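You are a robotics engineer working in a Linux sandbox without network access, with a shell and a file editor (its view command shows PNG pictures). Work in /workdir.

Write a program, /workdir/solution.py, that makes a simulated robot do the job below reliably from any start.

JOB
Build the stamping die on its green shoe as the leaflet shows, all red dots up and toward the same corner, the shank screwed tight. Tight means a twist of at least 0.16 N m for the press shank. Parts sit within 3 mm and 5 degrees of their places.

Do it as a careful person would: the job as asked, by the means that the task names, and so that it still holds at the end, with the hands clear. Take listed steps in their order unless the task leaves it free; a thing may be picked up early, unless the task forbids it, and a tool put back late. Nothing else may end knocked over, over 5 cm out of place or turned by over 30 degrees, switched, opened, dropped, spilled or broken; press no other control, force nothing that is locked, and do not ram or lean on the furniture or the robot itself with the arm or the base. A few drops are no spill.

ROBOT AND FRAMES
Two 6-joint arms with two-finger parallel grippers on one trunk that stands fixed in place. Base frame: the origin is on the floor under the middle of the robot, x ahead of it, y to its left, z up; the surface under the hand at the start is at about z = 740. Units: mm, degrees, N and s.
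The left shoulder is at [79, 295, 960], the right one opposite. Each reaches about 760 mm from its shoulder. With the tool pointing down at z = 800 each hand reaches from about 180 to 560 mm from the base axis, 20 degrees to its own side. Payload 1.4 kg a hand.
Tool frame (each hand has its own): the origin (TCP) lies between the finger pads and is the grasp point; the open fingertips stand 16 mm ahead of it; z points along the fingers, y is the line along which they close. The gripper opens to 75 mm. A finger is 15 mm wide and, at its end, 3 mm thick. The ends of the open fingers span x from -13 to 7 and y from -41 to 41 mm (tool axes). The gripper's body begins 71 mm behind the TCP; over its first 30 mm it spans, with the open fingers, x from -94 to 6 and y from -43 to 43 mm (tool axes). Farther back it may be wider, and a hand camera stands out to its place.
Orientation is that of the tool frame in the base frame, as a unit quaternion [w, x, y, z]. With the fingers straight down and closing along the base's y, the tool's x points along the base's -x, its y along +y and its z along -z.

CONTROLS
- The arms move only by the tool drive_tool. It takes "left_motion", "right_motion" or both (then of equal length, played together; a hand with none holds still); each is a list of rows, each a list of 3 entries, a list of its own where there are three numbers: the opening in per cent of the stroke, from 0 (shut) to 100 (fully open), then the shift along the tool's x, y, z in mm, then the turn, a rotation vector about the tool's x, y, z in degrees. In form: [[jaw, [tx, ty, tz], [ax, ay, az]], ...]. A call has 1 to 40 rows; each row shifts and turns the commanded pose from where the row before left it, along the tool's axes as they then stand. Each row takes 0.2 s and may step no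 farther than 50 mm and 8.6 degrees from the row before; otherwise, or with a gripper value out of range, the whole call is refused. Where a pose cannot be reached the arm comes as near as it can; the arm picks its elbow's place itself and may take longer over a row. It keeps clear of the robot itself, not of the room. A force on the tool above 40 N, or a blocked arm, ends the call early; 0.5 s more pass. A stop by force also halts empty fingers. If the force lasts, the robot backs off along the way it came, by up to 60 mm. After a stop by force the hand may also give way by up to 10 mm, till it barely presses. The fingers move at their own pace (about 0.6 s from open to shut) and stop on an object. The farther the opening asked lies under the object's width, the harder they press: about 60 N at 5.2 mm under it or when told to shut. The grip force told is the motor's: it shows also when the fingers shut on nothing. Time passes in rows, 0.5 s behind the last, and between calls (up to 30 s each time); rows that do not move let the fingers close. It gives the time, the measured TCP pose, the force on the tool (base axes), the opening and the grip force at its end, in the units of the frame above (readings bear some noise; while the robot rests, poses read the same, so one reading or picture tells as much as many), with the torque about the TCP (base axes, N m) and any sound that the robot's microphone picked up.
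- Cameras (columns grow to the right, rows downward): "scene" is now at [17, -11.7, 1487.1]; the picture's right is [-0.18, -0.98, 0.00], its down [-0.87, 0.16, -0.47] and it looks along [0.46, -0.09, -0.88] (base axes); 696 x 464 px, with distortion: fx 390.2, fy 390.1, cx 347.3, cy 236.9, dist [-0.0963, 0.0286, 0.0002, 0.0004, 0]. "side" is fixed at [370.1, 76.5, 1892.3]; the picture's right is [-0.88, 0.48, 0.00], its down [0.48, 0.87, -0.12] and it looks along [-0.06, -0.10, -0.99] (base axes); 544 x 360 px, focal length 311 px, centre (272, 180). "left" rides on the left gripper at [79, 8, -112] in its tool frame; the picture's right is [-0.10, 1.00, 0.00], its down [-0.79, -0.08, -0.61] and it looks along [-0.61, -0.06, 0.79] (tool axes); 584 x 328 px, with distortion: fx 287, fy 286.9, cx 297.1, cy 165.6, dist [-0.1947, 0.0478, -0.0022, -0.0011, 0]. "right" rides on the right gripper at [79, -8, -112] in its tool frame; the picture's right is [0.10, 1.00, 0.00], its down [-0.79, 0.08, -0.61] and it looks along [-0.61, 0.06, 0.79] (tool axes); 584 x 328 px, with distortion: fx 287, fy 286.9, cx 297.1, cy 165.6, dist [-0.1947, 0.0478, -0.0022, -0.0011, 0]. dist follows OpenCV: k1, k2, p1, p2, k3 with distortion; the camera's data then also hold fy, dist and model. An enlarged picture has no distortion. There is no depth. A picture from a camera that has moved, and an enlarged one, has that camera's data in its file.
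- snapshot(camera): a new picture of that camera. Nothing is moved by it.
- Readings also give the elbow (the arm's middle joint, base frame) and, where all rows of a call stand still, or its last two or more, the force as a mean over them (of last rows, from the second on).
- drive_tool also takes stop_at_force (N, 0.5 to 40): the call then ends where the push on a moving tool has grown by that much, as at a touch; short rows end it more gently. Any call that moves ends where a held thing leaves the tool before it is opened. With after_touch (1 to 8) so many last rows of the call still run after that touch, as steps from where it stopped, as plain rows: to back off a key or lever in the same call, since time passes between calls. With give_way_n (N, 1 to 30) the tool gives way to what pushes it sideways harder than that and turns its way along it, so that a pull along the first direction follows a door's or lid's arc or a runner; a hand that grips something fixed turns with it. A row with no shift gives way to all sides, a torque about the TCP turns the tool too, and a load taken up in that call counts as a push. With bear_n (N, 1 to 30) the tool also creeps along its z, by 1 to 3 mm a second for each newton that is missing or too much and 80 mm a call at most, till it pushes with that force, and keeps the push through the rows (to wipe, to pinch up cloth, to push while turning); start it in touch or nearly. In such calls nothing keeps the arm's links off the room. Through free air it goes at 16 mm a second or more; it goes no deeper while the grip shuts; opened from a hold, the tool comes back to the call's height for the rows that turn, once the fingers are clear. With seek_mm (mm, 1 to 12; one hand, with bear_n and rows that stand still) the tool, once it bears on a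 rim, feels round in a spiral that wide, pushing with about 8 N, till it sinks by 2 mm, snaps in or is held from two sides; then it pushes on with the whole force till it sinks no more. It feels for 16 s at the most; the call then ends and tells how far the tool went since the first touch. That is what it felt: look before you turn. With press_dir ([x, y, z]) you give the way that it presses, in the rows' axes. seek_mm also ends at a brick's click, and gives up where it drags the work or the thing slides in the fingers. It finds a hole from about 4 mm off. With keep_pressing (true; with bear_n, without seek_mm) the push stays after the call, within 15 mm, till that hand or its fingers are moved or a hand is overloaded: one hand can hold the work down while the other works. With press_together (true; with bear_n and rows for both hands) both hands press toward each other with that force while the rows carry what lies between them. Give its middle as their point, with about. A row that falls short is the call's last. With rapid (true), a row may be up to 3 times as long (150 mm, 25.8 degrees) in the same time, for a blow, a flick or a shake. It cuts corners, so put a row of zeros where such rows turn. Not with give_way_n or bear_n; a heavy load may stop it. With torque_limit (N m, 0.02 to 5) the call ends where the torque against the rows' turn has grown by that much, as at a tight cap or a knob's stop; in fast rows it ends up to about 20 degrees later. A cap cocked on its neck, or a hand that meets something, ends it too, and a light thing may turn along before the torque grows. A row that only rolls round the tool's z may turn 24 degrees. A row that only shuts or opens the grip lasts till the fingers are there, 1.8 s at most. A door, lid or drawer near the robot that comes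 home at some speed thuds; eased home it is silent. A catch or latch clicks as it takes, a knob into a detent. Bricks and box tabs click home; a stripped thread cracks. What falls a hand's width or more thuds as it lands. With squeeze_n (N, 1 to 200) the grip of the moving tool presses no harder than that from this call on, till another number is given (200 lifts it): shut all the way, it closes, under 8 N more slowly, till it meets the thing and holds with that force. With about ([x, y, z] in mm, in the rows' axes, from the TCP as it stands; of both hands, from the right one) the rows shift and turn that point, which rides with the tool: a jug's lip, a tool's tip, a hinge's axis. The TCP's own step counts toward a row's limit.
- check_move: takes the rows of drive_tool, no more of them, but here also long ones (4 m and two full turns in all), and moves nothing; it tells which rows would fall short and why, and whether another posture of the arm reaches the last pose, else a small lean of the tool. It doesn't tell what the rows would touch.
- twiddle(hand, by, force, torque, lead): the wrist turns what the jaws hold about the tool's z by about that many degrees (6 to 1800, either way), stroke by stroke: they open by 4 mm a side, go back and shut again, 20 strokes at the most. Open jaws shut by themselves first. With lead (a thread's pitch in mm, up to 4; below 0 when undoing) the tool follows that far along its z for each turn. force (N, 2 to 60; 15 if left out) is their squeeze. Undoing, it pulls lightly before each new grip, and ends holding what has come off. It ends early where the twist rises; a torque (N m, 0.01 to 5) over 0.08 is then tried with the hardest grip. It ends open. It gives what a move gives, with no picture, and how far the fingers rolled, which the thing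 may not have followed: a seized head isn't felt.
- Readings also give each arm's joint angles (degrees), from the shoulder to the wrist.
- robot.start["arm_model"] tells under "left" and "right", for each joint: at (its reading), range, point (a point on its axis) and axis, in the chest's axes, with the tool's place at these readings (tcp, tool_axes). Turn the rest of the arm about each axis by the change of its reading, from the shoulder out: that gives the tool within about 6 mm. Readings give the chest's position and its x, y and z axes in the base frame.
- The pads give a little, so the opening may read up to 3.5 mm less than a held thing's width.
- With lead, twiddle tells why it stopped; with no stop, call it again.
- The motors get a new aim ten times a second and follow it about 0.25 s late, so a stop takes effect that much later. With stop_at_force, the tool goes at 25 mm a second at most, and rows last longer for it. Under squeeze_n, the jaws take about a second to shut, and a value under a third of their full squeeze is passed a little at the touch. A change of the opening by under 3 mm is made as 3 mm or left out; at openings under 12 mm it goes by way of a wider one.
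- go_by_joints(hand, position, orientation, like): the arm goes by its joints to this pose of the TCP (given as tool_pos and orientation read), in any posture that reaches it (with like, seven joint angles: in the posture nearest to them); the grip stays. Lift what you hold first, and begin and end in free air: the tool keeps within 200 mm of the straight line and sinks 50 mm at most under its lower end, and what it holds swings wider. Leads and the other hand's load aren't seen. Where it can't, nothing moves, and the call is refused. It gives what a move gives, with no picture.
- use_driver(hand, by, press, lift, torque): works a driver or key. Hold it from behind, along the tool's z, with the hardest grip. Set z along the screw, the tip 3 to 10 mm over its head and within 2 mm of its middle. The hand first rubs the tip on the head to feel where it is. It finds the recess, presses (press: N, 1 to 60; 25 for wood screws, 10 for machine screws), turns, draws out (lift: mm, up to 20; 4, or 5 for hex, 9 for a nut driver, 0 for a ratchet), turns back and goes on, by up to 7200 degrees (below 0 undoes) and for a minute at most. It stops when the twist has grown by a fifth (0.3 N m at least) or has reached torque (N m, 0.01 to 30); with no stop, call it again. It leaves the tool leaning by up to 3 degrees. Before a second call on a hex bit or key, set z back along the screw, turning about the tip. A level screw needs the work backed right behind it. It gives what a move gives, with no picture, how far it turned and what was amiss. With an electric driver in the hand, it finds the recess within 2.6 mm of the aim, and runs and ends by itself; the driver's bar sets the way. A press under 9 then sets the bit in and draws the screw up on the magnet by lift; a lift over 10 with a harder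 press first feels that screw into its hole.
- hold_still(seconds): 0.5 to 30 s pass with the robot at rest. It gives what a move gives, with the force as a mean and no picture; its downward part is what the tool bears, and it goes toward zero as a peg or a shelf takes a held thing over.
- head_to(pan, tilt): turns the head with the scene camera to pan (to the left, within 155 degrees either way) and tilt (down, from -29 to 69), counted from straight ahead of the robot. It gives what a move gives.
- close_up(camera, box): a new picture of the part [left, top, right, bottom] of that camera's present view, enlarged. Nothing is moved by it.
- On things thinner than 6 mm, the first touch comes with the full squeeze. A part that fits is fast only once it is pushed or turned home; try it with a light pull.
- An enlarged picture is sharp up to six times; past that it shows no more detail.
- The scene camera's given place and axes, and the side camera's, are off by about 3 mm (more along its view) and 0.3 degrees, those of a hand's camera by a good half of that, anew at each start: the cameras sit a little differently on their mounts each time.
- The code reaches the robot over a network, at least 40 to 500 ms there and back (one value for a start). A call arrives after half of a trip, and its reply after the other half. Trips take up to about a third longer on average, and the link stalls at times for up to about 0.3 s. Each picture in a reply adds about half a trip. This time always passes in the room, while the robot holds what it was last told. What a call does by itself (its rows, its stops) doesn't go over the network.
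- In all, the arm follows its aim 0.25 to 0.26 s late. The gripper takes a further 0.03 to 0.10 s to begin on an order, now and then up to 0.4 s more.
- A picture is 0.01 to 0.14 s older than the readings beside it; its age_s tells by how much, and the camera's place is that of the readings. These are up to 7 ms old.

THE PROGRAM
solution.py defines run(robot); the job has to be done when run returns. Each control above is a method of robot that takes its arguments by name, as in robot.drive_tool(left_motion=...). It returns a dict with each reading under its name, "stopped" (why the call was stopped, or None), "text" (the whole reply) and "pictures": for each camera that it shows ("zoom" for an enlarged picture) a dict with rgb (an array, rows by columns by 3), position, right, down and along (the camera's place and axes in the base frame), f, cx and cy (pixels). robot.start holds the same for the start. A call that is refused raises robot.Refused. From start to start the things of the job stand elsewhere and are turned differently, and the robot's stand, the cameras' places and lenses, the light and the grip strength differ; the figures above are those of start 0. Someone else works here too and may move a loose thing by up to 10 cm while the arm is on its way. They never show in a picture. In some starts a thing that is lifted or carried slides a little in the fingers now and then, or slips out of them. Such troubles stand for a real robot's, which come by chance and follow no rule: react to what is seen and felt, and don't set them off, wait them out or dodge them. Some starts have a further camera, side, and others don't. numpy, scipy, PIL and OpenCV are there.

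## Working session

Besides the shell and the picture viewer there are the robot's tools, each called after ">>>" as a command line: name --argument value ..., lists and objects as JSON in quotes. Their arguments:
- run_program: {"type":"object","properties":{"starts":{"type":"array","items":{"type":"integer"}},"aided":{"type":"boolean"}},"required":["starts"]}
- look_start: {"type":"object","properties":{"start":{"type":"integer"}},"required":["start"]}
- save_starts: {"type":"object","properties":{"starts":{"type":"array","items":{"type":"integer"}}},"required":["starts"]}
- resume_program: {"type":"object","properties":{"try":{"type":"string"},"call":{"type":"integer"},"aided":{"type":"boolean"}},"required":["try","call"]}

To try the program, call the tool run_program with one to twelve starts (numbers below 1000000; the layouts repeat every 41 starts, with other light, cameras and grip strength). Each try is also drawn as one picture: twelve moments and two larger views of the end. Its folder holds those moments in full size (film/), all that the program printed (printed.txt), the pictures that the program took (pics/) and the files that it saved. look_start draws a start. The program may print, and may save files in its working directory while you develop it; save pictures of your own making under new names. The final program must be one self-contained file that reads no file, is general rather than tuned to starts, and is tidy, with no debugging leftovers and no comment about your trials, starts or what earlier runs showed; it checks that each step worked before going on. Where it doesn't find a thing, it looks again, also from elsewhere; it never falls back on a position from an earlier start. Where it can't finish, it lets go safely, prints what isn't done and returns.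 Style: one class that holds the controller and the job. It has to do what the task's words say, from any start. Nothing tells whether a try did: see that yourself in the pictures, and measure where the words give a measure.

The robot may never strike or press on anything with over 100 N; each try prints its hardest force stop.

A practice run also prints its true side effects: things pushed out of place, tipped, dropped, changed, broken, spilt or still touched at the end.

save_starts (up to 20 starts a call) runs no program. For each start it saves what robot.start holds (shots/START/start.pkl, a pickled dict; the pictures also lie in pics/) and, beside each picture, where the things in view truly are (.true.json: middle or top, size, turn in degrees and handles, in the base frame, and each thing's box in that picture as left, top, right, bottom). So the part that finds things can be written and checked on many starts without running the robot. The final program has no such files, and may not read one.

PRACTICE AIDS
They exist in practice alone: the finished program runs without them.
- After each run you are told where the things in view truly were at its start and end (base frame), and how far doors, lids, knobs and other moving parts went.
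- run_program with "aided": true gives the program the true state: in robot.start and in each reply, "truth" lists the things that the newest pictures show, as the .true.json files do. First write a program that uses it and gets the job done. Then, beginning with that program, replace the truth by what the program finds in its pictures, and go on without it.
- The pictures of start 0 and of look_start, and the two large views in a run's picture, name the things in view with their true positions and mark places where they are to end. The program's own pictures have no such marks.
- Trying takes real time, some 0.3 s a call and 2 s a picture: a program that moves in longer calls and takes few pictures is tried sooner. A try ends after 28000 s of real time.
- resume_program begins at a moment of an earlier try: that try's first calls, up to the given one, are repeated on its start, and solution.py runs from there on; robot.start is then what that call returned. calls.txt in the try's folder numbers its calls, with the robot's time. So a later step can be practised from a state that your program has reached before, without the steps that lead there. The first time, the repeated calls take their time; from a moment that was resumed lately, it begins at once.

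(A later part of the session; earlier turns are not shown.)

```bash
cd /workdir && sed -n 1,420p src/f_builder.py
```

```text
# ------------------------------------------------------------------------------------ job

# Kind, what it is aimed at, its seat there, and how far it goes in from the first touch.
STEPS = [
    ("insert", "shoe", (0, 0, 14), 10),
    ("guide", "shoe", (0, -29, 24), 10),
    ("guide", "shoe", (0, 29, 24), 10),
    ("pillar", "shoe", (-58, 0, 6), 18),
    ("pillar", "shoe", (58, 0, 6), 18),
    ("stripper", "shoe", (0, 0, 38), 80),
    ("spring", "shoe", (-58, 0, 46), 72),
    ("spring", "shoe", (58, 0, 46), 72),
    ("punch plate", "shoe", (0, 0, 78), 40),
    ("round punch", "punch plate", (-16, 0, -37), 49),
    ("square punch", "punch plate", (12, 0, -37), 49),
    ("top plate", "shoe", (0, 0, 90), 28),
    ("shank", "top plate", (0, 0, 11), 7),
]
IN_FINGERS = spread((0.8, 0.3, 0.8), (0.4, 1.2, 0.4))
SLIPPED = spread((3, 0.4, 3), (0.7, 5, 0.7))
IN_BLOCK = spread((1, 1, 0.1), (0.5, 0.5, 1))
# Where the hands look for what the head can't see: first along the robot's mount, then farther out.
SEARCH_POINTS = [(210, -330), (210, -100), (210, -560), (210, 180), (400, -600), (430, -350), (430, -100),
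                 (430, 200), (620, -500), (620, -250)]
DOTTED = ("insert", "stripper", "punch plate")
PITCH = 1.5
TIGHT = 0.3


class Setback(Exception):
    """A step didn't work out; the scene has to be looked at again."""


class DieBuilder:
    def __init__(self, robot):
        self.robot, self.reply = robot, robot.start
        self.lenses = robot.start["pictures"]
        self.arms = [Arm(name, robot.start) for name in ("right", "left")]
        self.right, self.left = self.arms
        self.things, self.missing, self.failures = [], [], []
        for kind in WAYS:
            self.missing += [Frame(np.eye(4), kind=kind) for _ in range(1 + (kind in ("guide", "pillar", "spring")))]
        self.shoe, block = (next(thing for thing in self.missing if thing.kind == kind) for kind in ("shoe", "block"))
        for part, x in zip(self.missing[-3:], (-75, -25, 25)):
            part.put(block, pose((x, 0, 6)), IN_BLOCK)
        self.attempt = self.table = None
        self.random = np.random.default_rng(0)
        self.mount = Frame(np.eye(4), kind="mount")
        self.take(robot.start)
        for arm in self.arms:
            arm.aim = arm.q
            arm.camera.T = inv(arm.forward(arm.q)) @ camera_pose(self.lenses[arm.name])

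    # ---------------------------------------------------------------- moving

    def take(self, reply):
        self.reply = reply
        for arm in self.arms:
            arm.read(reply)
        return reply

    def drive(self, arm, rows, **options):
        """Plays rows of shift and turn.  Tells whether they ran to their end."""
        motion = [[arm.jaw / 0.75, list(row[:3]), list(row[3:] / DEG)] for row in rows]
        self.take(self.robot.drive_tool(**{arm.name + "_motion": motion}, **options))
        if self.reply["stopped"]:
            arm.aim = arm.q
        if arm.held and arm.jaw == 0 and arm.gap < arm.width - 5:
            part, arm.held = arm.held, None
            self.lose(part)
            raise Setback(f"the {part.kind} slipped out of the fingers")
        if "out of reach" in self.reply["text"] and norm(self.lag(arm)) > 10:
            arm.aim = arm.q
            raise Setback("the arm can't get there")
        return not self.reply["stopped"]

    def set_jaw(self, arm, gap, **options):
        arm.jaw = float(gap)
        self.drive(arm, [np.zeros(6)], **options)

    def follow(self, arm, path, speed, **options):
        """Moves along a dense path of joint readings, easing in and out."""
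        poses = arm.forward(path)
        turning = Rotation.from_matrix(poses[1:, :3, :3] @ poses[:-1, :3, :3].transpose(0, 2, 1)).magnitude()
        effort = np.max([np.linalg.norm(np.diff(poses[:, :3, 3], axis=0), axis=1) / (0.2 * speed),
                         turning / (7 * DEG), np.abs(np.diff(path, axis=0)).max(1) / (8 * DEG)], 0)
        progress = np.r_[0, np.cumsum(effort + 1e-6)]
        count = int(np.ceil(progress[-1] + min(3, 2 * progress[-1])))
        pace = np.minimum(np.minimum(np.arange(count), np.arange(count)[::-1]) + 1, 4)
        marks = np.r_[0, np.cumsum(pace)] / pace.sum() * progress[-1]
        poses = arm.forward(np.transpose([np.interp(marks, progress, joint) for joint in path.T]))
        rows = [offset(np.eye(4), step) for step in inv(poses[:-1]) @ poses[1:]]
        arm.aim = path[-1]
        return all(self.drive(arm, rows[k:k + 40], **options) for k in range(0, count, 40))

    def lag(self, arm):
        """How far the tool is from where it was last sent."""
        return arm.tool.T[:3, 3] - arm.placed(arm.aim)[:3, 3]

    def slide(self, arm, goal, speed=60, pressing=False, **options):
        """Moves the tool on a straight line; while it is `pressing`, from where it was last told to be."""
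        start = arm.aim if pressing else arm.q
        T = arm.placed(start)
        step = offset(T, goal)
        path, room = arm.solve(np.array([moved(T, s * step) for s in np.linspace(0, 1, 12)]))
        if room[-1] < -3:
            raise Setback("out of reach")
        return self.follow(arm, path, speed, **options)

    def clearance(self, arm, path, gaps, ignore=(), load=None):
        """For each set of joint readings, the free space round the hand, the forearm and the load."""
        balls = hand = hand_balls(*gaps)
        if load is not None:
            points = apply(load.T, load.shape.edges[::3, :3])
            balls = np.vstack([balls, np.c_[points, np.abs(load.shape.edges[::3, 6])]])
        joints = apply(arm.stand(arm.errors), arm.joints_at(path + arm.errors[:6]))
        forearm = np.stack([joints[:, 2] + s * (joints[:, 1] - joints[:, 2]) for s in (0, 0.2, 0.4, 0.6)], 1)
        points = np.concatenate([apply(arm.placed(path), balls[:, :3]), forearm], 1)
        radii = np.r_[balls[:, 3], np.full(4, 50)]
        free = np.minimum(points[..., 2] - TABLE - radii, 40)
        reach = radii.max() + 40
        least, most = points.min((0, 1)) - reach, points.max((0, 1)) + reach
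        for body in (*self.things, self.mount):
            if body is load or body in ignore:
                continue
            low, high = body.extent()
            if (low < most).all() and (high > least).all():
                near = (np.abs(points - (low + high) / 2) - (high - low) / 2).max(-1) - radii < free
                distance = body.shape.distance(apply(inv(body.world()), points[near]))
                free[near] = np.minimum(free[near], distance - np.broadcast_to(radii, near.shape)[near])
        read = apply(arm.forward(path), hand[:, :3])
        return np.minimum(free.min(1), (KEEP_OUT.distance(read) - hand[:, 3]).min(1))

    def lifted(self, arm, q, height):
        """The joint readings with the tool at this height at least, drawn in or out if it has to be."""
        T = arm.placed(q)
        if height <= T[2, 3]:
            return q
        inward = (arm.base - T[:3, 3]) * [1, 1, 0]
        shifts = [inward / norm(inward) * s + Z * (height - T[2, 3]) for s in (0, 15, -15, 30, -30, 60, -60, 100)]
        options, room = arm.solve(np.array([pose(shift) @ T for shift in shifts]))
        best = np.argmax(np.minimum(room, 2))
        return np.clip(options[best], *arm.limits.T)

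    def travel(self, arm, goal):
        """Goes to these joint readings over the things on the table."""
        gaps = (round(arm.gap), round(max(arm.gap, arm.jaw)))
        floor = min(arm.placed(q)[2, 3] for q in (arm.q, goal))
        best = (-np.inf, None)
        for height in np.arange(floor if arm.held else max(floor, TABLE + 160), TABLE + 340, 25):
            corners = [arm.q, self.lifted(arm, arm.q, height), self.lifted(arm, goal, height), goal]
            path = np.vstack([np.linspace(a, b, int(np.abs(b - a).max() / (1.5 * DEG)) + 2)
                              for a, b in zip(corners, corners[1:])])
            free = self.clearance(arm, path, gaps, load=arm.held)
            gone = np.r_[0, np.cumsum(np.linalg.norm(np.diff(arm.placed(path)[:, :3, 3], axis=0), axis=1))]
            wanted = np.minimum(25, np.minimum(free[0] - 2 + 0.2 * gone, free[-1] - 2 + 0.2 * (gone[-1] - gone)))
            best = max(best, ((free - wanted).min(), path), key=lambda option: option[0])
            if best[0] >= 0:
                break
        if not self.follow(arm, best[1], 170 if arm.held else 220):
            raise Setback("stopped on the way")

    def park(self, arm):
        rest = np.array([85 * arm.side, -10, 25, 70, 0, 0]) * DEG
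        if np.abs(arm.q - rest).max() > 4 * DEG:
            self.travel(arm, rest)

    # --------------------------------------------------------------- looking

    def close_up(self, name, rays, most):
        """An enlarged picture of all that lies in these directions from a camera, as x and y over z."""
        lens = self.lenses[name]
        size = np.array(lens["rgb"].shape[1::-1])
        rays = np.clip(rays, -1.4, 1.4)
        square = np.minimum((rays ** 2).sum(1, keepdims=True), 2)
        k1, k2 = lens.get("dist", (0, 0))[:2]
        pixels = rays * (1 + k1 * square + k2 * square ** 2) * lens["f"] + [lens["cx"], lens["cy"]]
        low, high = np.clip(pixels.min(0), 0, size), np.clip(pixels.max(0), 0, size)
        half = size / 2 * np.clip(((high - low) / size).max(), 1 / most, 1)
        middle = np.clip((low + high) / 2, half, size - half)
        box = [int(v) for v in (*(middle - half), *(middle + half))]
        return self.robot.close_up(camera=name, box=box)["pictures"]["zoom"]

    def overview(self):
        """The head camera's view of the table, put together from enlarged pictures."""
        f, centre = 1000, np.array([1000, 620])
        canvas = np.zeros((1240, 2000, 3), np.uint8)
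        for way in itertools.product((-0.62, 0, 0.62), (-0.38, 0, 0.38)):
            tile = self.close_up("scene", way + np.outer((-1, 1), (0.33, 0.21)), 6)
            scale = f / tile["f"]
            warp = np.c_[scale * np.eye(2), centre - scale * np.array([tile["cx"], tile["cy"]])]
            cv2.warpAffine(tile["rgb"], warp, canvas.shape[1::-1], canvas, borderMode=cv2.BORDER_TRANSPARENT)
        picture = dict(rgb=canvas, f=f, cx=centre[0], cy=centre[1])
        return View(picture, Frame(camera_pose(tile)), [self.mount, *self.things])

    def vantage(self, arm, point, height):
        """Goes to where the hand's camera has a free view of a point from this height."""
        poses = []
        for yaw, tilt in itertools.product(np.arange(0, 360, 15) * DEG, np.arange(-30, 31, 10) * DEG):
            R = rot(Z * yaw) @ rot(Y * (np.pi + tilt))
            ray = R @ (-0.42, 0, 0.91)
            poses.append(pose(point + ray * height / ray[2] - R @ LENS, R))
        poses = np.array(poses)
        cost = self.strain(arm, poses, np.full(len(poses), 75), 0, 0, None, room=20)
        cost += 20 * ((apply(poses, LENS[None])[:, 0, 0] < 190) | (poses[:, 2, 3] < TABLE + 130))
        cost += np.abs(arm.solve(poses)[0] - arm.q).max(1) / 6
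        if cost.min() < 20:
            arm.jaw = 75.0
            self.travel(arm, arm.solve(poses[np.argmin(cost)])[0])
        return cost.min() < 20

    def hand_view(self, arm, points):
        arm.fingers.shape = hand_shape(arm.gap)
        local = apply(inv(arm.camera.world()), points)
        picture = self.close_up(arm.name, local[:, :2] / np.maximum(local[:, 2:], 1), 3)
        return View(picture, arm.camera, [arm.fingers, self.mount, *self.things])

    def find_fingers(self, arm):
        """Measures where the hand's camera sits, by the outline of the open fingers."""
        view = self.hand_view(arm, apply(arm.tool.T, list(itertools.product((-40, 8), (-50, 50), (-30, 20)))))
        view.blockers, arm.fingers.shape.solids = [], []
        start = arm.camera.T
        if view.search([arm.fingers], arm.camera) < 0.5:
            arm.camera.T = start

    def measure_hold(self, view, part):
        """Fits the held part.  Its size tells little of its distance, so that rests on how it was gripped."""
        view.refine(view.visible_edges([part]), [part], [part.seat], (4, 3, 3))
        steady, fit = part.T, view.support(view.visible_edges([part]))
        part.T, part.cov = part.seat, SLIPPED
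        found = view.search([part], part)
        if found < fit + 0.07:
            part.T, part.cov = steady, IN_FINGERS
        information = view.refine(view.visible_edges([part]), [part], [part.seat], (3,))
        ray = apply(part.T, part.shape.middle) - view.camera.T[:3, 3]
        doubt = np.r_[ray * 0.25 / part.shape.sizes[:2].max(), 0, 0, 0]
        keep = np.linalg.inv(np.eye(6) + information @ np.outer(doubt, doubt))
        pull = np.linalg.solve(part.cov, offset(part.seat, part.T))
        part.T = moved(part.T, np.linalg.solve(keep @ information + np.linalg.inv(part.cov), keep @ pull - pull))
        change = offset(part.seat, part.T)
        if change @ np.linalg.solve(IN_FINGERS, change) > 16:
            part.seat = part.T
        part.cov = IN_FINGERS
        return max(fit, found)

    def look(self, arm, subject, focus=None):
        """Measures a thing with all that it stands in or on, the held part and the tool in one picture."""
        arm.expect()
        tool, held, anchor = arm.tool, arm.held, subject.parent or subject
        carry = np.vstack([tool.jacobian(anchor.T[None, :3, 3])[0], np.eye(6)[3:]])
        own, wide = anchor.cov, anchor.cov + carry @ tool.cov @ carry.T
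        margin = 4 + 2.5 * np.sqrt(np.diag(wide)[:3].max()) + 15 * (anchor is not subject)
        points = [(focus or subject).corners(margin)] + ([held.corners(4)] if held else [])
        view = self.hand_view(arm, np.vstack(points))
        bodies = self.riders(anchor)
        free = [tool, *bodies]
        before = [frame.T for frame in free]
        hold = self.measure_hold(view, held) if held else 1
        prior = [frame.T if frame.seat is None else frame.seat for frame in free]
        anchor.cov = wide
        support = view.search(bodies, anchor)
        anchor.cov = own
        self.view, self.scores = view, (support, hold)
        if support < 0.4 or hold < 0.3:
            for frame, T in zip(free, before):
                frame.T = T
            return False
        own_support = support if anchor is subject else view.search([subject], subject, 3)
        information = view.refine(view.visible_edges(bodies), free, prior, (3, 5, 3, 3))
        posterior = np.linalg.inv(information + block_diag(*[np.linalg.inv(frame.cov) for frame in free]))
        arm.learn(posterior[:6, :6])
        k = 6 * free.index(anchor)
        anchor.cov = posterior[k:k + 6, k:k + 6] + spread((1, 1, 0.03), (0.01, 0.01, 0.5))
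        self.scores += (own_support, view.agreement([subject]))
        return own_support > 0.35

    # ------------------------------------------------------------- surveying

    def find(self, kind):
        return [thing for thing in self.things if thing.kind == kind]

    def riders(self, root):
        """A thing, and then all that stands in or on it."""
        return [root] + [body for body in self.things + self.missing if body.parent is root]

    def lose(self, thing):
        thing.T, thing.parent, thing.seat = thing.world(), None, None
        for body in self.riders(thing):
            self.things.remove(body)
            self.missing.append(body)

    def seek(self, view, doubt):
        """Looks for the missing things in one picture.  Returns those that it finds."""
        found = []
        for root in sorted(self.missing, key=lambda thing: list(WAYS).index(thing.kind)):
            if root.parent is not None:
                continue
            bodies, fits = self.riders(root), []
            for tilt in WAYS[root.kind]:
                if not fits or fits[0][0] < 0.72:
                    fits.append((view.locate(bodies, tilt, doubt) - 0.05 * bool(fits), root.T))
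            score, root.T = max(fits, key=lambda fit: fit[0])
            self.note("seek", root.kind, score, root.middle())
            if score > 0.54:
                root.cov = ON_TABLE
                self.missing = [body for body in self.missing if body not in bodies]
                self.things += bodies
                view.blockers += bodies
                found.append(root)
        return found

    def survey(self):
        """Sees that each thing is still where it was, and finds those that aren't."""
        for arm in self.arms:
            self.park(arm)
        view = self.overview()
        for root in [thing for thing in self.things if thing.parent is None]:
            bodies, before, root.cov = self.riders(root), root.T, 2 * ON_TABLE
            if view.share_in_sight(bodies) < 0.7:
                continue
            if view.confirm(bodies, 4) < 0.5:
                root.T = before
                self.lose(root)
                view.blockers = [self.mount, *self.things]
        self.seek(view, 0)
        for block in self.find("block"):
            for part in self.riders(block)[1:]:
                if view.support(view.visible_edges([part])) < 0.35:
                    self.lose(part)
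                    view.blockers.remove(part)
                    self.seek(view, 0)
        for point in SEARCH_POINTS:
            arm = self.left if point[1] > 0 else self.right
            if self.missing and self.things and not (self.right.held or self.left.held):
                self.wake(arm)
                self.search_round(arm, np.array([*point, TABLE]))
        if self.table is None and not self.missing:
            parts = [thing.corners()[:, :2] for thing in self.things if thing.kind != "leaflet"]
            self.table = ConvexHull(np.vstack(parts)).equations

    def search_round(self, arm, point):
        if not self.vantage(arm, point, 320):
            return
        view = self.hand_view(arm, point + np.array([(-150, 0, 0), (150, 0, 0), (0, -150, 0), (0, 150, 0)]))
        for thing in self.seek(view, spread((2, 2, 6), (1.5, 1.5, 0))):
            thing.cov = spread((10, 10, 0.2), (0.05, 0.05, 4))
            if not self.look(arm, thing):
                self.lose(thing)

    def wake(self, arm):
        """Makes room for an arm.  Before its first work, it learns its errors by looking at two large things."""
        for other in self.arms:
            if other is not arm:
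                self.park(other)
        large = [thing for thing in self.things if thing.parent is None and 150 < thing.shape.sizes[0] < 250]
        for thing in sorted(large, key=lambda thing: norm(thing.middle() - arm.base - 300 * X)):
            if arm.looks < 2 and self.vantage(arm, thing.middle(), 280):
                self.look(arm, thing)

    # -------------------------------------------------------------- planning

    def strain(self, arm, poses, widths, lift, margin, part, careful=True, room=0.6):
        """What it costs to have the tool at each pose and `lift` above it; infinite where it can't be."""
        cost = np.full(len(poses), np.inf)
        tilt = np.arccos(np.clip(-poses[:, 2, 2], -1, 1)) / DEG
        index = np.flatnonzero((tilt < 62) & (np.abs(poses[:, 2, 1]) < 0.14))
        if len(index):
            q, spare = arm.solve(poses[index])
            spare = np.minimum(spare, arm.solve(raised(poses[index], lift))[1])
            index, q, spare = index[spare > 2], q[spare > 2], spare[spare > 2]
            cost[index] = (tilt[index] / 40) ** 2 + 3 * np.maximum(1 - spare / 14, 0) ** 2
            for T in self.failures:
                cost[index] += 2 * np.exp(-(((poses[index] - T) / [0.4, 0.4, 0.4, 25]) ** 2).sum((1, 2)))
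            for width in set(widths[index]) if careful else ():
                same = widths[index] == width
                free = self.clearance(arm, q[same], (width, opening(width, margin)), [part])
                cost[index[same]] += np.where(free > room, 2 * np.maximum(1 - free / 3, 0) ** 2, np.inf)
        return cost

    def grip_costs(self, arm, part, T, lift, margin, careful=True, among=None):
        """For each grip on the part at pose T: its least cost, and the part's like pose that has it."""
        holds, widths = grips(part.kind)[:2]
        alike = T @ np.array(HOLDS[part.kind][1])
        index = np.arange(len(holds)) if among is None else np.flatnonzero(among)
        poses = (alike[None] @ holds[index, None]).reshape(-1, 4, 4)
        costs = np.full((len(holds), len(alike)), np.inf)
        costs[index] = self.strain(arm, poses, np.repeat(widths[index], len(alike)), lift, margin, part,
                                   careful).reshape(-1, len(alike))
        return costs.min(1), alike[costs.argmin(1)]

    def plan(self, arm, part, start, goal, depth):
        """The cheapest way to bring a part from one pose to another in one grip."""
        holds, widths, costs, unseen = grips(part.kind)
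        picking, starts = self.grip_costs(arm, part, start, 50, 5)
        placing, goals = self.grip_costs(arm, part, goal, depth + 15, 3, among=np.isfinite(picking))
        total = costs + picking + placing + 10 * unseen * (depth > 0)
        k = np.argmin(total)
        return SimpleNamespace(cost=total[k], arm=arm, part=part, grip=holds[k], width=widths[k],
                               start=starts[k], goal=goals[k])

    def free_places(self, part, count=300):
        """Poses on the table, clear of all other things, in which the part could be set down."""
        ways = [part.world()] + [pose((0, 0, TABLE))] * (part.kind not in ("pillar", "round punch", "shank"))
        outline = part.shape.edges[::2, :3]
        found = []
        for k in range(3000):
            T = turn(Z, self.random.uniform(0, 2 * np.pi)) @ ways[k % len(ways)]
            T[:2, 3] = self.random.uniform((220, -600), (560, 200))
            found.append(T)
        points = apply(np.array(found), outline)
        free = -(points[..., :2] @ self.table[:, :2].T + self.table[:, 2]).max((1, 2)) + 25
        for body in self.things:
            if body is not part:
                low, high = body.extent()
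                near = np.flatnonzero((free > 15) & (points.min(1) < high + 15).all(1) & (points.max(1) > low - 15).all(1))
                free[near] = body.shape.distance(apply(inv(body.world()), points[near])).min(1, initial=np.inf)
        return np.array(found)[free > 15][:count]

    def plan_relay(self, part, goal, depth):
```

```bash
cd /workdir && sed -n 420,900p src/f_builder.py
```

```text
    def plan_relay(self, part, goal, depth):
        """The cheapest move to a free place from which the right hand can take the part on to its goal."""
        costs, unseen = grips(part.kind)[2:]
        places = self.free_places(part)

        def rough(arm, known):
            among = known <= min(np.sort(known)[min(len(known) - 1, 70)], 99)
            return np.array([(known + self.grip_costs(arm, part, T, 50, 5, False, among)[0]).min() for T in places])

        onward = rough(self.right, costs + 10 * unseen + self.grip_costs(self.right, part, goal, depth + 15, 3)[0])
        options = []
        for arm in self.arms:
            total = rough(arm, costs + self.grip_costs(arm, part, part.world(), 50, 5)[0]) + np.minimum(onward, 30)
            total += np.linalg.norm(places[:, :3, 3] - part.world()[:3, 3], axis=1) / 1000 + 0.5 * (arm is self.left)
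            options += [(cost, arm, T) for cost, T in zip(total, places) if np.isfinite(cost)]
        best = None
        for k, (estimate, arm, T) in enumerate(sorted(options, key=lambda option: option[0])[:25]):
            if best and best.cost < estimate + 0.5 + 0.2 * k:
                break
            plan = self.plan(arm, part, part.world(), T, 0)
            plan.cost += min(self.plan(self.right, part, T, goal, depth).cost, 30)
            best = min(best or plan, plan, key=lambda option: option.cost)
        return best

    # -------------------------------------------------------------- handling

    def grip_pose(self, plan, height=0):
        return raised(plan.part.world() @ plan.grip, height)

    def sight(self, arm, part):
        """Looks at a part that is about to be taken, and sees that its colours and its dot are as expected."""
        if not self.look(arm, part) or part.kind in DOTTED and self.view.agreement([part]) < 0.6:
            self.lose(part.parent if part.parent and self.scores[0] < 0.4 else part)
            raise Setback(f"the {part.kind} isn't where it was")

    def reach_for(self, plan):
        """Brings the open fingers down round a part."""
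        arm, part = plan.arm, plan.part
        alike = inv(part.world()) @ plan.start
        part.T, part.seat = part.T @ alike, None if part.seat is None else part.seat @ alike
        self.attempt = self.grip_pose(plan)
        rim = part.extent()[1][2] - apply(self.attempt, hand_balls(plan.width)[:6, :3])[:, 2].min()
        arm.expect()
        hover = self.attempt[2, 3] + rim + 15 + 2.5 * np.sqrt(arm.tool.cov[2, 2])
        arm.jaw = 75.0
        self.travel(arm, self.lifted(arm, arm.solve(self.attempt)[0], hover))
        self.sight(arm, part)
        arm.jaw = opening(plan.width, 6)
        for _ in range(3):
            self.slide(arm, self.grip_pose(plan, rim + 6))
            self.sight(arm, part)
            if norm(offset(arm.tool.T, self.grip_pose(plan))[:2]) < 2:
                break
        if not self.slide(arm, self.grip_pose(plan), stop_at_force=15):
            raise Setback(f"the fingers met something at the {part.kind}")

    def grasp(self, plan):
        """Centres the fingers on the part between them and shuts them."""
        arm, part = plan.arm, plan.part
        for _ in range(3):
            if not self.look(arm, part) or norm(offset(arm.tool.T, self.grip_pose(plan)) * [0.7, 0.7, 1, 30, 30, 30]) < 1.2:
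                break
            self.slide(arm, self.grip_pose(plan))
        self.set_jaw(arm, 0)
        if abs(arm.gap + 1 - plan.width) > 3:
            raise Setback(f"the fingers missed the {part.kind}")
        miss = offset(inv(plan.grip), inv(arm.tool.T) @ part.world()) * [1, 0, 1, 0, 1, 0]
        arm.origin = Frame(part.T, part.parent, kind=part.kind)
        part.put(arm.tool, moved(inv(plan.grip), miss), IN_FINGERS)
        arm.held, arm.width = part, arm.gap

    def pick(self, plan):
        self.wake(plan.arm)
        self.reach_for(plan)
        self.grasp(plan)
        self.slide(plan.arm, raised(plan.arm.tool.T, 40))

    def let_go(self, arm):
        part, arm.held = arm.held, None
        part.T, part.parent, part.seat = part.world(), None, None
        self.set_jaw(arm, opening(arm.width, 4))

    def lower(self, arm, reach):
        """Goes down by this much at most, till what is held stands on something."""
        floor = arm.tool.T[2, 3] - reach
        for _ in range(4):
            if self.slide(arm, raised(arm.tool.T, floor - arm.tool.T[2, 3]), stop_at_force=6):
                return
            height = arm.tool.T[2, 3]
            self.slide(arm, raised(arm.tool.T, -3.5))
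            if arm.tool.T[2, 3] > height - 1.7:
                return

    def set_down(self, arm, goal):
        part = arm.held
        self.travel(arm, arm.solve(raised(goal, 30) @ inv(part.T))[0])
        self.measure_hold(self.hand_view(arm, part.corners(12)), part)
        self.slide(arm, raised(goal, 14) @ inv(part.T))
        self.lower(arm, 34)
        self.let_go(arm)
        self.slide(arm, raised(arm.tool.T, 35))
        part.T, part.cov = pose((*part.T[:2, 3], goal[2, 3]), goal[:3, :3]), ON_TABLE
        if not self.look(arm, part):
            raise Setback(f"the {part.kind} isn't where it was set down")

    def wiggle(self, arm, pivot, shift, tilt):
        """Circles the held part in a widening spiral, by shifting it and by tilting it about the pivot."""
        start = arm.placed(arm.aim)
        poses = []
        for k, size in enumerate(np.r_[np.linspace(0, 1, 30), 0.6, 0.3, 0]):
            way = size * np.array([np.cos(k * 0.9), np.sin(k * 0.9), 0])
            poses.append(pose(shift * way) @ turn(way * tilt + Z * size * np.sin(k * 0.55), DEG, pivot) @ start)
        poses = arm.forward(arm.solve(np.array(poses))[0])
        self.drive(arm, [offset(np.eye(4), step) for step in inv(poses[:-1]) @ poses[1:]])

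    def misfit(self, arm, part, place):
        """Looks at a part and its place; returns the shift and the turn from that place to the part."""
        host = place.parent
        subject = host if part is arm.held else part
        if not (self.look(arm, subject, place) or self.look(arm, host.parent or host)):
            raise Setback(f"the seat of the {part.kind} can't be made out")
        error = offset(place.world(), part.world())
        self.note("error", error)
        return error

    def over(self, arm, place, height):
        """The pose of the tool that has the held part this high over its place."""
        return raised(place.world(), height) @ inv(arm.held.T)

    def carry_to(self, arm, place, depth):
        host = place.parent
        self.attempt = self.over(arm, place, 0)
        self.travel(arm, arm.solve(self.over(arm, place, depth + 15))[0])
        if not self.look(arm, host.parent or host):
            raise Setback(f"the {host.kind} isn't where it was")

    def enter(self, arm, place, depth):
        """Lines the held part up over its place and starts it in."""
        part = arm.held
        for _ in range(5):
            for _ in range(4):
                self.slide(arm, self.over(arm, place, depth + 3))
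                error = self.misfit(arm, part, place)
                if norm(error[:2]) < 1.0 and norm(error[3:]) < 1.0 * DEG:
                    break
            self.slide(arm, self.over(arm, place, depth - 4), 20)
            if self.lag(arm)[2] > 1.6:
                self.wiggle(arm, place.world()[:3, 3], 2.2, 0)
            if self.lag(arm)[2] < 1.6 or self.misfit(arm, part, place)[2] < depth - 1.2:
                return
            self.slide(arm, raised(arm.placed(arm.aim), 8), pressing=True)
        raise Setback(f"the {part.kind} doesn't go in")

    def insert(self, arm, place, depth):
        """Sets the held part into its place and sees that it stays there."""
        part, last = arm.held, np.inf
        self.carry_to(arm, place, depth)
        self.enter(arm, place, depth)
        for _ in range(8):
            self.slide(arm, self.over(arm, place, -3), 40, pressing=True, stop_at_force=9)
            height = self.misfit(arm, part, place)[2]
            if height < 2.5:
                break
            if height > depth - 2:
                self.slide(arm, raised(arm.placed(arm.aim), 8), pressing=True)
                self.enter(arm, place, depth)
            elif height > last - 1.5:
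                self.wiggle(arm, place.world()[:3, 3] + Z * (depth - 5), 0.5, 2)
            last = height
        else:
            raise Setback(f"the {part.kind} doesn't go down")
        self.let_go(arm)
        self.slide(arm, raised(arm.tool.T, 35))
        if self.settle(arm, part, place, 0, 3) > 4:
            raise Setback(f"the {part.kind} didn't stay down")
        part.built_in = part.parent is self.shoe

    def settle(self, arm, part, place, height, doubt):
        """Measures how high over its place a part stands that was let go there."""
        host = place.parent.parent or place.parent
        part.put(host, inv(host.T) @ raised(place.world(), height), spread((0.5, 0.5, doubt), (1.5, 1.5, 1)))
        height = self.misfit(arm, part, place)[2]
        play = 0.5 + part.T[2, 3] / 100
        part.cov = spread((play, play, 0.3), (0.3, 0.3, play))
        return height

    def bring(self, kind, host, seat, depth):
        """Takes a loose part of this kind to its seat, by way of a free place on the table if need be."""
        for _ in range(3):
            goal = host.world() @ seat
            loose = [part for part in self.find(kind) if not part.built_in]
            if not loose:
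                raise Setback(f"the {kind} can't be found")
            plan = min((self.plan(self.right, part, part.world(), goal, depth) for part in loose), key=lambda p: p.cost)
            relay = self.plan_relay(plan.part, goal, depth) if plan.cost > 3 else None
            self.note("plan", kind, plan.cost, relay and (relay.cost, relay.arm.name, relay.goal[:3, 3]))
            if relay and relay.cost + 1.5 < plan.cost:
                self.pick(relay)
                self.set_down(relay.arm, relay.goal)
            elif np.isfinite(plan.cost):
                place = Frame(inv(host.world()) @ plan.goal, host, kind=kind)
                self.pick(plan)
                return self.insert(self.right, place, depth)
        raise Setback(f"the {kind} can't be reached")

    # -------------------------------------------------------------- screwing

    def plan_stroke(self, shank, T, pick=False):
        """The grip for the longest easy clockwise stroke on the shank at pose T, and where the stroke begins."""
        arm = self.right
        holds, widths, costs, unseen = grips("shank")
        alike = T @ np.array(ANY_TURN)
        poses = (alike[None] @ holds[:, None]).reshape(-1, 4, 4)
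        strain = self.strain(arm, poses, np.full(len(poses), 25), 22, 5, shank).reshape(len(holds), -1)
        picking, starts = self.grip_costs(arm, shank, shank.world(), 50, 5)
        options = []
        for count in range(3, 13):
            worst = np.max([np.roll(strain, k, 1) for k in range(count + 1)], 0)
            total = worst + (costs + pick * 10 * unseen + (picking if pick else 0))[:, None] + 14 / count
            k, first = np.unravel_index(np.argmin(total), total.shape)
            options.append(SimpleNamespace(cost=total[k, first], arm=arm, part=shank, grip=holds[k], width=25,
                                           start=starts[k], goal=alike[first], sweep=count * 15 * DEG))
        return min(options, key=lambda option: option.cost)

    def swing(self, arm, axis, angle, sink=0, pressing=False, **options):
        """Turns the tool about an upright axis."""
        T = arm.placed(arm.aim if pressing else arm.q)
        poses = [raised(turn(Z, s * angle, axis) @ T, -s * sink) for s in np.linspace(0, 1, 40)]
        return self.follow(arm, arm.solve(np.array(poses))[0], 100, **options)

    def build(self):
        for arm in self.arms:
            self.find_fingers(arm)
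        self.take(self.robot.head_to(pan=-8, tilt=55))
        self.survey()
        for kind, aim, place, depth in STEPS[:-1]:
            self.bring(kind, self.find(aim)[0], pose(place), depth)

    def note(self, *what):
        pass


def camera_pose(picture):
    axes = np.transpose([picture["right"], picture["down"], picture["along"]])
    return pose(picture["position"], Rotation.from_matrix(axes).as_matrix())


def run(robot):
    DieBuilder(robot).build()
```

```bash
cd /workdir && cat src/c_sight.py
```

```text
# ---------------------------------------------------------------------------------- sight

ON_TABLE = spread((4, 4, 0.2), (0.05, 0.05, 3))
GRID_STEP = 5
GRID = np.stack(np.meshgrid(np.arange(130, 1000, GRID_STEP), np.arange(-800, 470, GRID_STEP), TABLE + 2), -1)[:, :, 0]


class Frame:
    """A pose within a parent frame (the base frame if None), the covariance of it, and the body there."""

    def __init__(self, T, parent=None, cov=None, kind=None):
        self.T, self.parent, self.cov, self.kind = T, parent, cov, kind
        self.shape = SHAPES.get(kind)
        self.seat = None                    # where in its parent it is expected
        self.built_in = False

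    def put(self, parent, T, cov):
        self.parent, self.T, self.seat, self.cov = parent, T, T, cov

    def world(self):
        return self.T if self.parent is None else self.parent.world() @ self.T

    def rides_on(self, other):
        return self is other or (self.parent is not None and self.parent.rides_on(other))

    def corners(self, margin=0):
        return apply(self.world(), list(itertools.product(*zip(self.shape.low - margin, self.shape.high + margin))))

    def middle(self):
        return apply(self.world(), self.shape.middle)

    def distance(self, points):
        return self.shape.distance(apply(inv(self.world()), points))

    def extent(self):
        corners = self.corners()
        return corners.min(0), corners.max(0)

    def jacobian(self, points):
        """How base-frame points that ride on this frame move with its shift and turn: n x 3 x 6."""
        R = np.eye(3) if self.parent is None else self.parent.world()[:3, :3]
        arms = points - self.world()[:3, 3]
        swing = np.cross(R.T[None], arms[:, None]).transpose(0, 2, 1)
        return np.concatenate([np.broadcast_to(R, swing.shape), swing], 2)


class View:
    """An enlarged picture, which has no distortion, and the frame of its camera."""

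    def __init__(self, picture, camera, blockers):
        self.camera, self.blockers = camera, blockers
        self.f, self.centre = picture["f"], np.array([picture["cx"], picture["cy"]])
        self.rgb = picture["rgb"]
        self.size = np.array(self.rgb.shape[1::-1])
        self.image = cv2.GaussianBlur(self.rgb.astype(np.float32), (0, 0), 0.9)
        shown = cv2.dilate(self.rgb.max(2), np.ones((5, 5)))
        self.filled = cv2.erode(shown, np.ones((11, 11)), borderValue=0) > 0
        self.edge_maps = {}

    def project(self, points):
        local = apply(inv(self.camera.world()), points)
        return self.f * local[:, :2] / np.maximum(local[:, 2:], 1e-3) + self.centre, local

    def pixel(self, points):
        """The rows and the columns at which points show; the picture's rim for those outside."""
        return tuple(np.clip(self.project(points)[0].round(), 0, self.size - 1).astype(int).T[::-1])

    def visible(self, points, bodies):
        index = np.flatnonzero(self.filled[self.pixel(points)])
        eye = self.camera.world()[:3, 3]
        for body in dict.fromkeys([*self.blockers, *bodies]):
            T = inv(body.world())
            index = index[~body.shape.hides(apply(T, eye), apply(T, points[index]))]
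        return index

    def contour(self, body):
        T = body.world()
        points, tangents = body.shape.contour(apply(inv(T), self.camera.world()[:3, 3]))
        return apply(T, points), tangents @ T[:3, :3].T

    def visible_edges(self, bodies):
        """For each body, the indices of its edge samples that are in sight."""
        points = [self.contour(body)[0] for body in bodies]
        index = self.visible(np.vstack(points), bodies)
        ends = np.cumsum([0] + [len(p) for p in points])
        return {body: index[(index >= a) & (index < b)] - a for body, a, b in zip(bodies, ends, ends[1:])}

    def samples(self, seen, free):
        """Pixels and normals of edge samples, and how the pixels move with the free frames."""
        R = self.camera.world()[:3, :3]
        out = []
        for body, index in seen.items():
            points, tangents = (a[index] for a in self.contour(body))
            pixels, local = self.project(points)
            normals = np.cross(local, tangents @ R)[:, :2]
            normals /= np.linalg.norm(normals, axis=1, keepdims=True) + 1e-9
            flow = (R.T[None, :2] - (local[:, :2] / local[:, 2:])[..., None] * R.T[2]) * (self.f / local[:, 2])[:, None, None]
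            J = np.zeros((len(index), 2, 6 * len(free)))
            for k, frame in enumerate(free):
                sign = body.rides_on(frame) - self.camera.rides_on(frame)
                if sign:
                    J[..., 6 * k:6 * k + 6] = sign * flow @ frame.jacobian(points)
            out.append((pixels, normals, J))
        return [np.concatenate(column) for column in zip(*out)]

    def edges_near(self, pixels, normals, width, count=4):
        """The offsets and strengths of the strongest edges across each sample."""
        steps = np.arange(-width - 2, width + 3)
        profile = 0
        for aside in (-1.5, 0, 1.5):
            at = (pixels + aside * normals[:, ::-1] * [-1, 1])[:, None] + steps[:, None] * normals[:, None]
            profile = profile + cv2.remap(self.image, at.astype(np.float32), None, cv2.INTER_LINEAR,
                                          borderMode=cv2.BORDER_REPLICATE) / 3
        slope = np.linalg.norm(profile[:, 2:] - profile[:, :-2], axis=2) / 2
        a, b, c = slope[:, :-2], slope[:, 1:-1], slope[:, 2:]
        strengths = np.where((b >= a) & (b > c), b, 0)
        offsets = steps[2:-2] + np.clip(0.5 * (a - c) / np.minimum(a - 2 * b + c, -1e-6), -1, 1)
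        best = np.argsort(-strengths, axis=1)[:, :count]
        strengths = np.take_along_axis(strengths, best, 1)
        return np.take_along_axis(offsets, best, 1), strengths ** 2 / (strengths ** 2 + 3.0 ** 2)

    def edge_map(self, step):
        """For eight directions, how near each pixel of a picture reduced by `step` lies to such an edge."""
        if 1 not in self.edge_maps:
            gx, gy = (cv2.Sobel(self.image, -1, *d) / 8 for d in ((1, 0), (0, 1)))
            xx, yy, xy = (gx * gx).sum(2), (gy * gy).sum(2), (gx * gy).sum(2)
            power = np.hypot(xx - yy, 2 * xy)
            angle = np.arctan2(2 * xy, xx - yy)
            strength = power / (power + 3.5 ** 2)
            self.edge_maps[1] = [strength * np.clip(np.cos(angle - k * np.pi / 4), 0, 1) ** 3 for k in range(8)]
        key = ("reduced", step)
        if key not in self.edge_maps:
            maps = [cv2.dilate(m, np.ones((step | 1, step | 1)))[::step, ::step] for m in self.edge_maps[1]]
            self.edge_maps[key] = np.pad([cv2.GaussianBlur(m, (0, 0), 0.8) for m in maps], ((0, 0), (1, 1), (1, 1)))
        return self.edge_maps[key]

    def support(self, seen):
        """The share of the edge samples that lie on an edge of the picture."""
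        if sum(map(len, seen.values())) < 8:
            return 0.0
        pixels, normals, _ = self.samples(seen, [])
        offsets, weights = self.edges_near(pixels, normals, 3)
        return float((weights * np.exp(-(offsets / 1.6) ** 2)).max(1).mean())

    def refine(self, seen, free, prior, widths):
        """Moves the free frames till the edges meet the picture's.  Returns what the picture tells of them."""
        stiffness = np.zeros((6 * len(free),) * 2)
        for k, frame in enumerate(free):
            stiffness[6 * k:6 * k + 6, 6 * k:6 * k + 6] = np.linalg.inv(frame.cov)
        information = 0 * stiffness
        if sum(map(len, seen.values())) < 8:
            return information
        for width in widths:
            pixels, normals, J = self.samples(seen, free)
            J = np.einsum("ni,nij->nj", normals, J)
            offsets, weights = self.edges_near(pixels, normals, width)
            pull = stiffness @ np.concatenate([offset(frame.T, T) for frame, T in zip(free, prior)])
            step = np.zeros(len(pull))
            for sigma in np.geomspace(width / 2.2, max(0.7, width / 5), 4):
                likely = weights * np.exp(-0.5 * ((offsets - (J @ step)[:, None]) / sigma) ** 2)
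                likely /= (likely.sum(1, keepdims=True) + 0.15) * (1.5 * sigma) ** 2
                information = (J * likely.sum(1)[:, None]).T @ J
                step = np.linalg.solve(information + stiffness, J.T @ (likely * offsets).sum(1) + pull)
            for k, frame in enumerate(free):
                frame.T = moved(frame.T, step[6 * k:6 * k + 6])
        return information

    def guesses(self, seen, frame, count, budget=40000):
        """Tries a grid of poses over the frame's spread; returns the best distinct ones and the grid's step."""
        pixels, normals, J = self.samples(seen, [frame])
        keep = np.linspace(0, len(pixels) - 1, min(len(pixels), 130)).astype(int)
        root = np.linalg.cholesky(frame.cov)
        pixels, normals, J = pixels[keep], normals[keep], J[keep] @ root
        _, reach, modes = np.linalg.svd(np.einsum("ni,nij->nj", normals, J) / np.sqrt(len(keep)), full_matrices=False)
        step = 2
        while np.prod(2 * np.floor(2.8 * reach / step + 0.4) + 1) > 3 * budget:
            step += 1
        ticks = [np.arange(-n, n + 1) * step / max(r, 1e-6) for r, n in zip(reach, (2.8 * reach / step + 0.4).astype(int))]
        grid = np.stack(np.meshgrid(*ticks, indexing="ij"), -1).reshape(-1, 6)
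        grid = grid[(grid ** 2).sum(1) < 3.3 ** 2]
        maps = self.edge_map(step)
        plane = np.round(np.arctan2(normals[:, 1], normals[:, 0]) / np.pi * 8).astype(np.int32) % 8
        motion, trials = (J @ modes.T / step).astype(np.float32), grid.astype(np.float32)
        column, row = (np.clip(trials @ motion[:, a].T + (pixels[:, a] / step + 1.5).astype(np.float32),
                               0, maps.shape[2 - a] - 1).astype(np.int32) for a in (0, 1))
        scores = maps.ravel()[(plane * maps.shape[1] + row) * maps.shape[2] + column].mean(1)
        scores -= 0.004 * (grid ** 2).sum(1)
        found = []
        while len(found) < count and scores.max() > -1:
            best = np.argmax(scores)
            found.append((float(scores[best]), moved(frame.T, root @ modes.T @ grid[best])))
            scores[np.linalg.norm((grid - grid[best]) * reach, axis=1) < 2.1 * step] = -1
        return found, step

    def search(self, bodies, frame, count=5):
        """Finds the pose of one frame within its spread.  Returns how well the bodies' edges then fit."""
        prior = frame.T
        seen = self.visible_edges(bodies)
        if sum(map(len, seen.values())) < 12:
            return 0.0
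        found, step = self.guesses(seen, frame, count)
        results = []
        for _, frame.T in found:
            self.refine(seen, [frame], [prior], (2 * step + 2, step + 2, 4))
            seen_now = self.visible_edges(bodies)
            self.refine(seen_now, [frame], [prior], (4, 3))
            away = offset(prior, frame.T)
            support = self.support(seen_now)
            results.append((support - 0.003 * away @ np.linalg.solve(frame.cov, away), support, frame.T))
        _, support, frame.T = max(results, key=lambda result: result[0])
        return support


    def tints(self, points):
        return np.log(self.image[self.pixel(points)] + 4) @ np.array([[1 / 3, 1, 0], [1 / 3, -1, 1], [1 / 3, 0, -1]])

    def table_tint(self):
        """The table's colour in this picture: that of the yellowish part of all that is in sight at its level."""
        points = GRID[::2, ::2].reshape(-1, 3)
        tints = self.tints(points[self.visible(points, [])])
        if len(tints) < 10:
            return np.array([5.1, 0.08, 0.12])
        tint = tints[np.argsort(tints[:, 1] + tints[:, 2])[len(tints) * 7 // 10]]
        for _ in range(3):
            tint = np.median(tints[np.abs(tints - tint)[:, 1:].max(1) < 0.045], 0)
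        return tint

    def likeness(self, points, colours):
        """How much the picture has these colours at these points."""
        means, spreads = np.moveaxis([COLOURS[colour] for colour in colours], 1, 0)
        return np.exp(-0.25 * (((self.tints(points) - self.table_tint - means) / spreads) ** 2).sum(1) ** 2)

    def agreement(self, bodies):
        """How well the picture has the first body's colours, each colour counting alike."""
        points, colours = (np.array(column) for column in zip(*bodies[0].shape.spots))
        points = apply(bodies[0].world(), points)
        index = self.visible(points, bodies)
        if not len(index):
            return 0.0
        alike = self.likeness(points[index], colours[index])
        return float(np.mean([alike[colours[index] == colour].mean() for colour in set(colours[index])]))

    def share_in_sight(self, bodies):
        """How much of the first body's near side is in the picture and not hidden by something else."""
        T, points = inv(bodies[0].world()), self.contour(bodies[0])[0]
        facing = ~bodies[0].shape.hides(apply(T, self.camera.world()[:3, 3]), apply(T, points))
        return len(self.visible(points, bodies[:1])) / facing.sum()

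    def confirm(self, bodies, count=2):
        """Fits bodies that ride on the first of them.  Tells how sure it is that they are there."""
        support = self.search(bodies, bodies[0], count)
        low, high = bodies[0].extent()
        ring = GRID[((GRID > low - 16) & (GRID < high + 16))[..., :2].all(2)]
        ring = ring[np.abs(bodies[0].distance(ring) - 11) < 5]
        ring = ring[self.visible(ring, bodies)]
        bare = self.likeness(ring, ["shade"]).mean() if len(ring) else 0
        return (support * (0.5 + 0.5 * self.agreement(bodies)) * min(1.0, 0.3 + bare)
                * min(1.0, 0.2 + self.share_in_sight(bodies)))

    def seeds(self, body, size, count):
        """The places on the table's level where a patch of the body's colours shows, with table round it."""
        points = GRID.reshape(-1, 3)
        index = self.visible(points, [])

        rows, columns = self.pixel(points[index])
        busy = self.edge_map(8).max(0)[rows // 8 + 1, columns // 8 + 1]

        def share(colours, weights, blur):
            values = np.zeros(len(points), np.float32)
            values[index] = weights * np.max([self.likeness(points[index], [colour]) for colour in colours], 0)
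            return cv2.GaussianBlur(values.reshape(GRID.shape[:2]), (0, 0), blur / GRID_STEP)

        patches = share({colour for _, colour in body.shape.spots}, busy, size / 3.5)
        patches *= np.sqrt(share(["table"], 1, size / 2 + 10))
        peaks = (patches > 0.03) & (patches == cv2.dilate(patches, np.ones((int(size / GRID_STEP) | 1,) * 2)))
        return GRID[peaks][np.argsort(-patches[peaks])[:count]]

    def locate(self, bodies, tilt, doubt):
        """Looks all over the table for the first body, resting so, with the others on it.  Puts it where it
        fits best and tells how well."""
        root, eye = bodies[0], self.camera.world()[:3, 3]
        way = root.shape.resting(tilt)
        middle = apply(way, root.shape.middle)
        sizes = np.sort(root.shape.sizes)
        is_round = all(box[2] for box in root.shape.boxes) and abs(way[2, 2]) > 0.9
        root.cov = spread((sizes[2] / 9 + 4, sizes[2] / 9 + 4, 0.1), (0.05, 0.05, 4))
        guesses = []
        for seed in self.seeds(root, np.sqrt(sizes[1] * sizes[2]), 5):
            place = seed + (eye - seed) * (middle[2] - seed[2]) / (eye[2] - seed[2])
            for yaw in np.arange(0, 1 if is_round else 360, 15) * DEG:
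                root.T = pose(place * [1, 1, 0], rot(Z * yaw)) @ way
                seen = self.visible_edges(bodies)
                if sum(map(len, seen.values())) > 25:
                    score, root.T = self.guesses(seen, root, 1, 2500)[0][0]
                    guesses.append((score * (0.4 + self.agreement(bodies)), root.T))
        root.cov, fits = ON_TABLE + doubt, [(0.0, way)]
        for _, root.T in sorted(guesses, key=lambda guess: -guess[0])[:6]:
            score = self.confirm(bodies)
            if all(other.distance(root.middle()) > 0 for other in self.blockers):
                fits.append((score, root.T))
        score, T = max(fits, key=lambda fit: fit[0])
        place, R = apply(T, root.shape.middle), T[:3, :3] @ way[:3, :3].T
        root.T = pose(place * [1, 1, 0], rot(Z * np.arctan2(R[1, 0] - R[0, 1], R[0, 0] + R[1, 1]))) @ way
        return score
```

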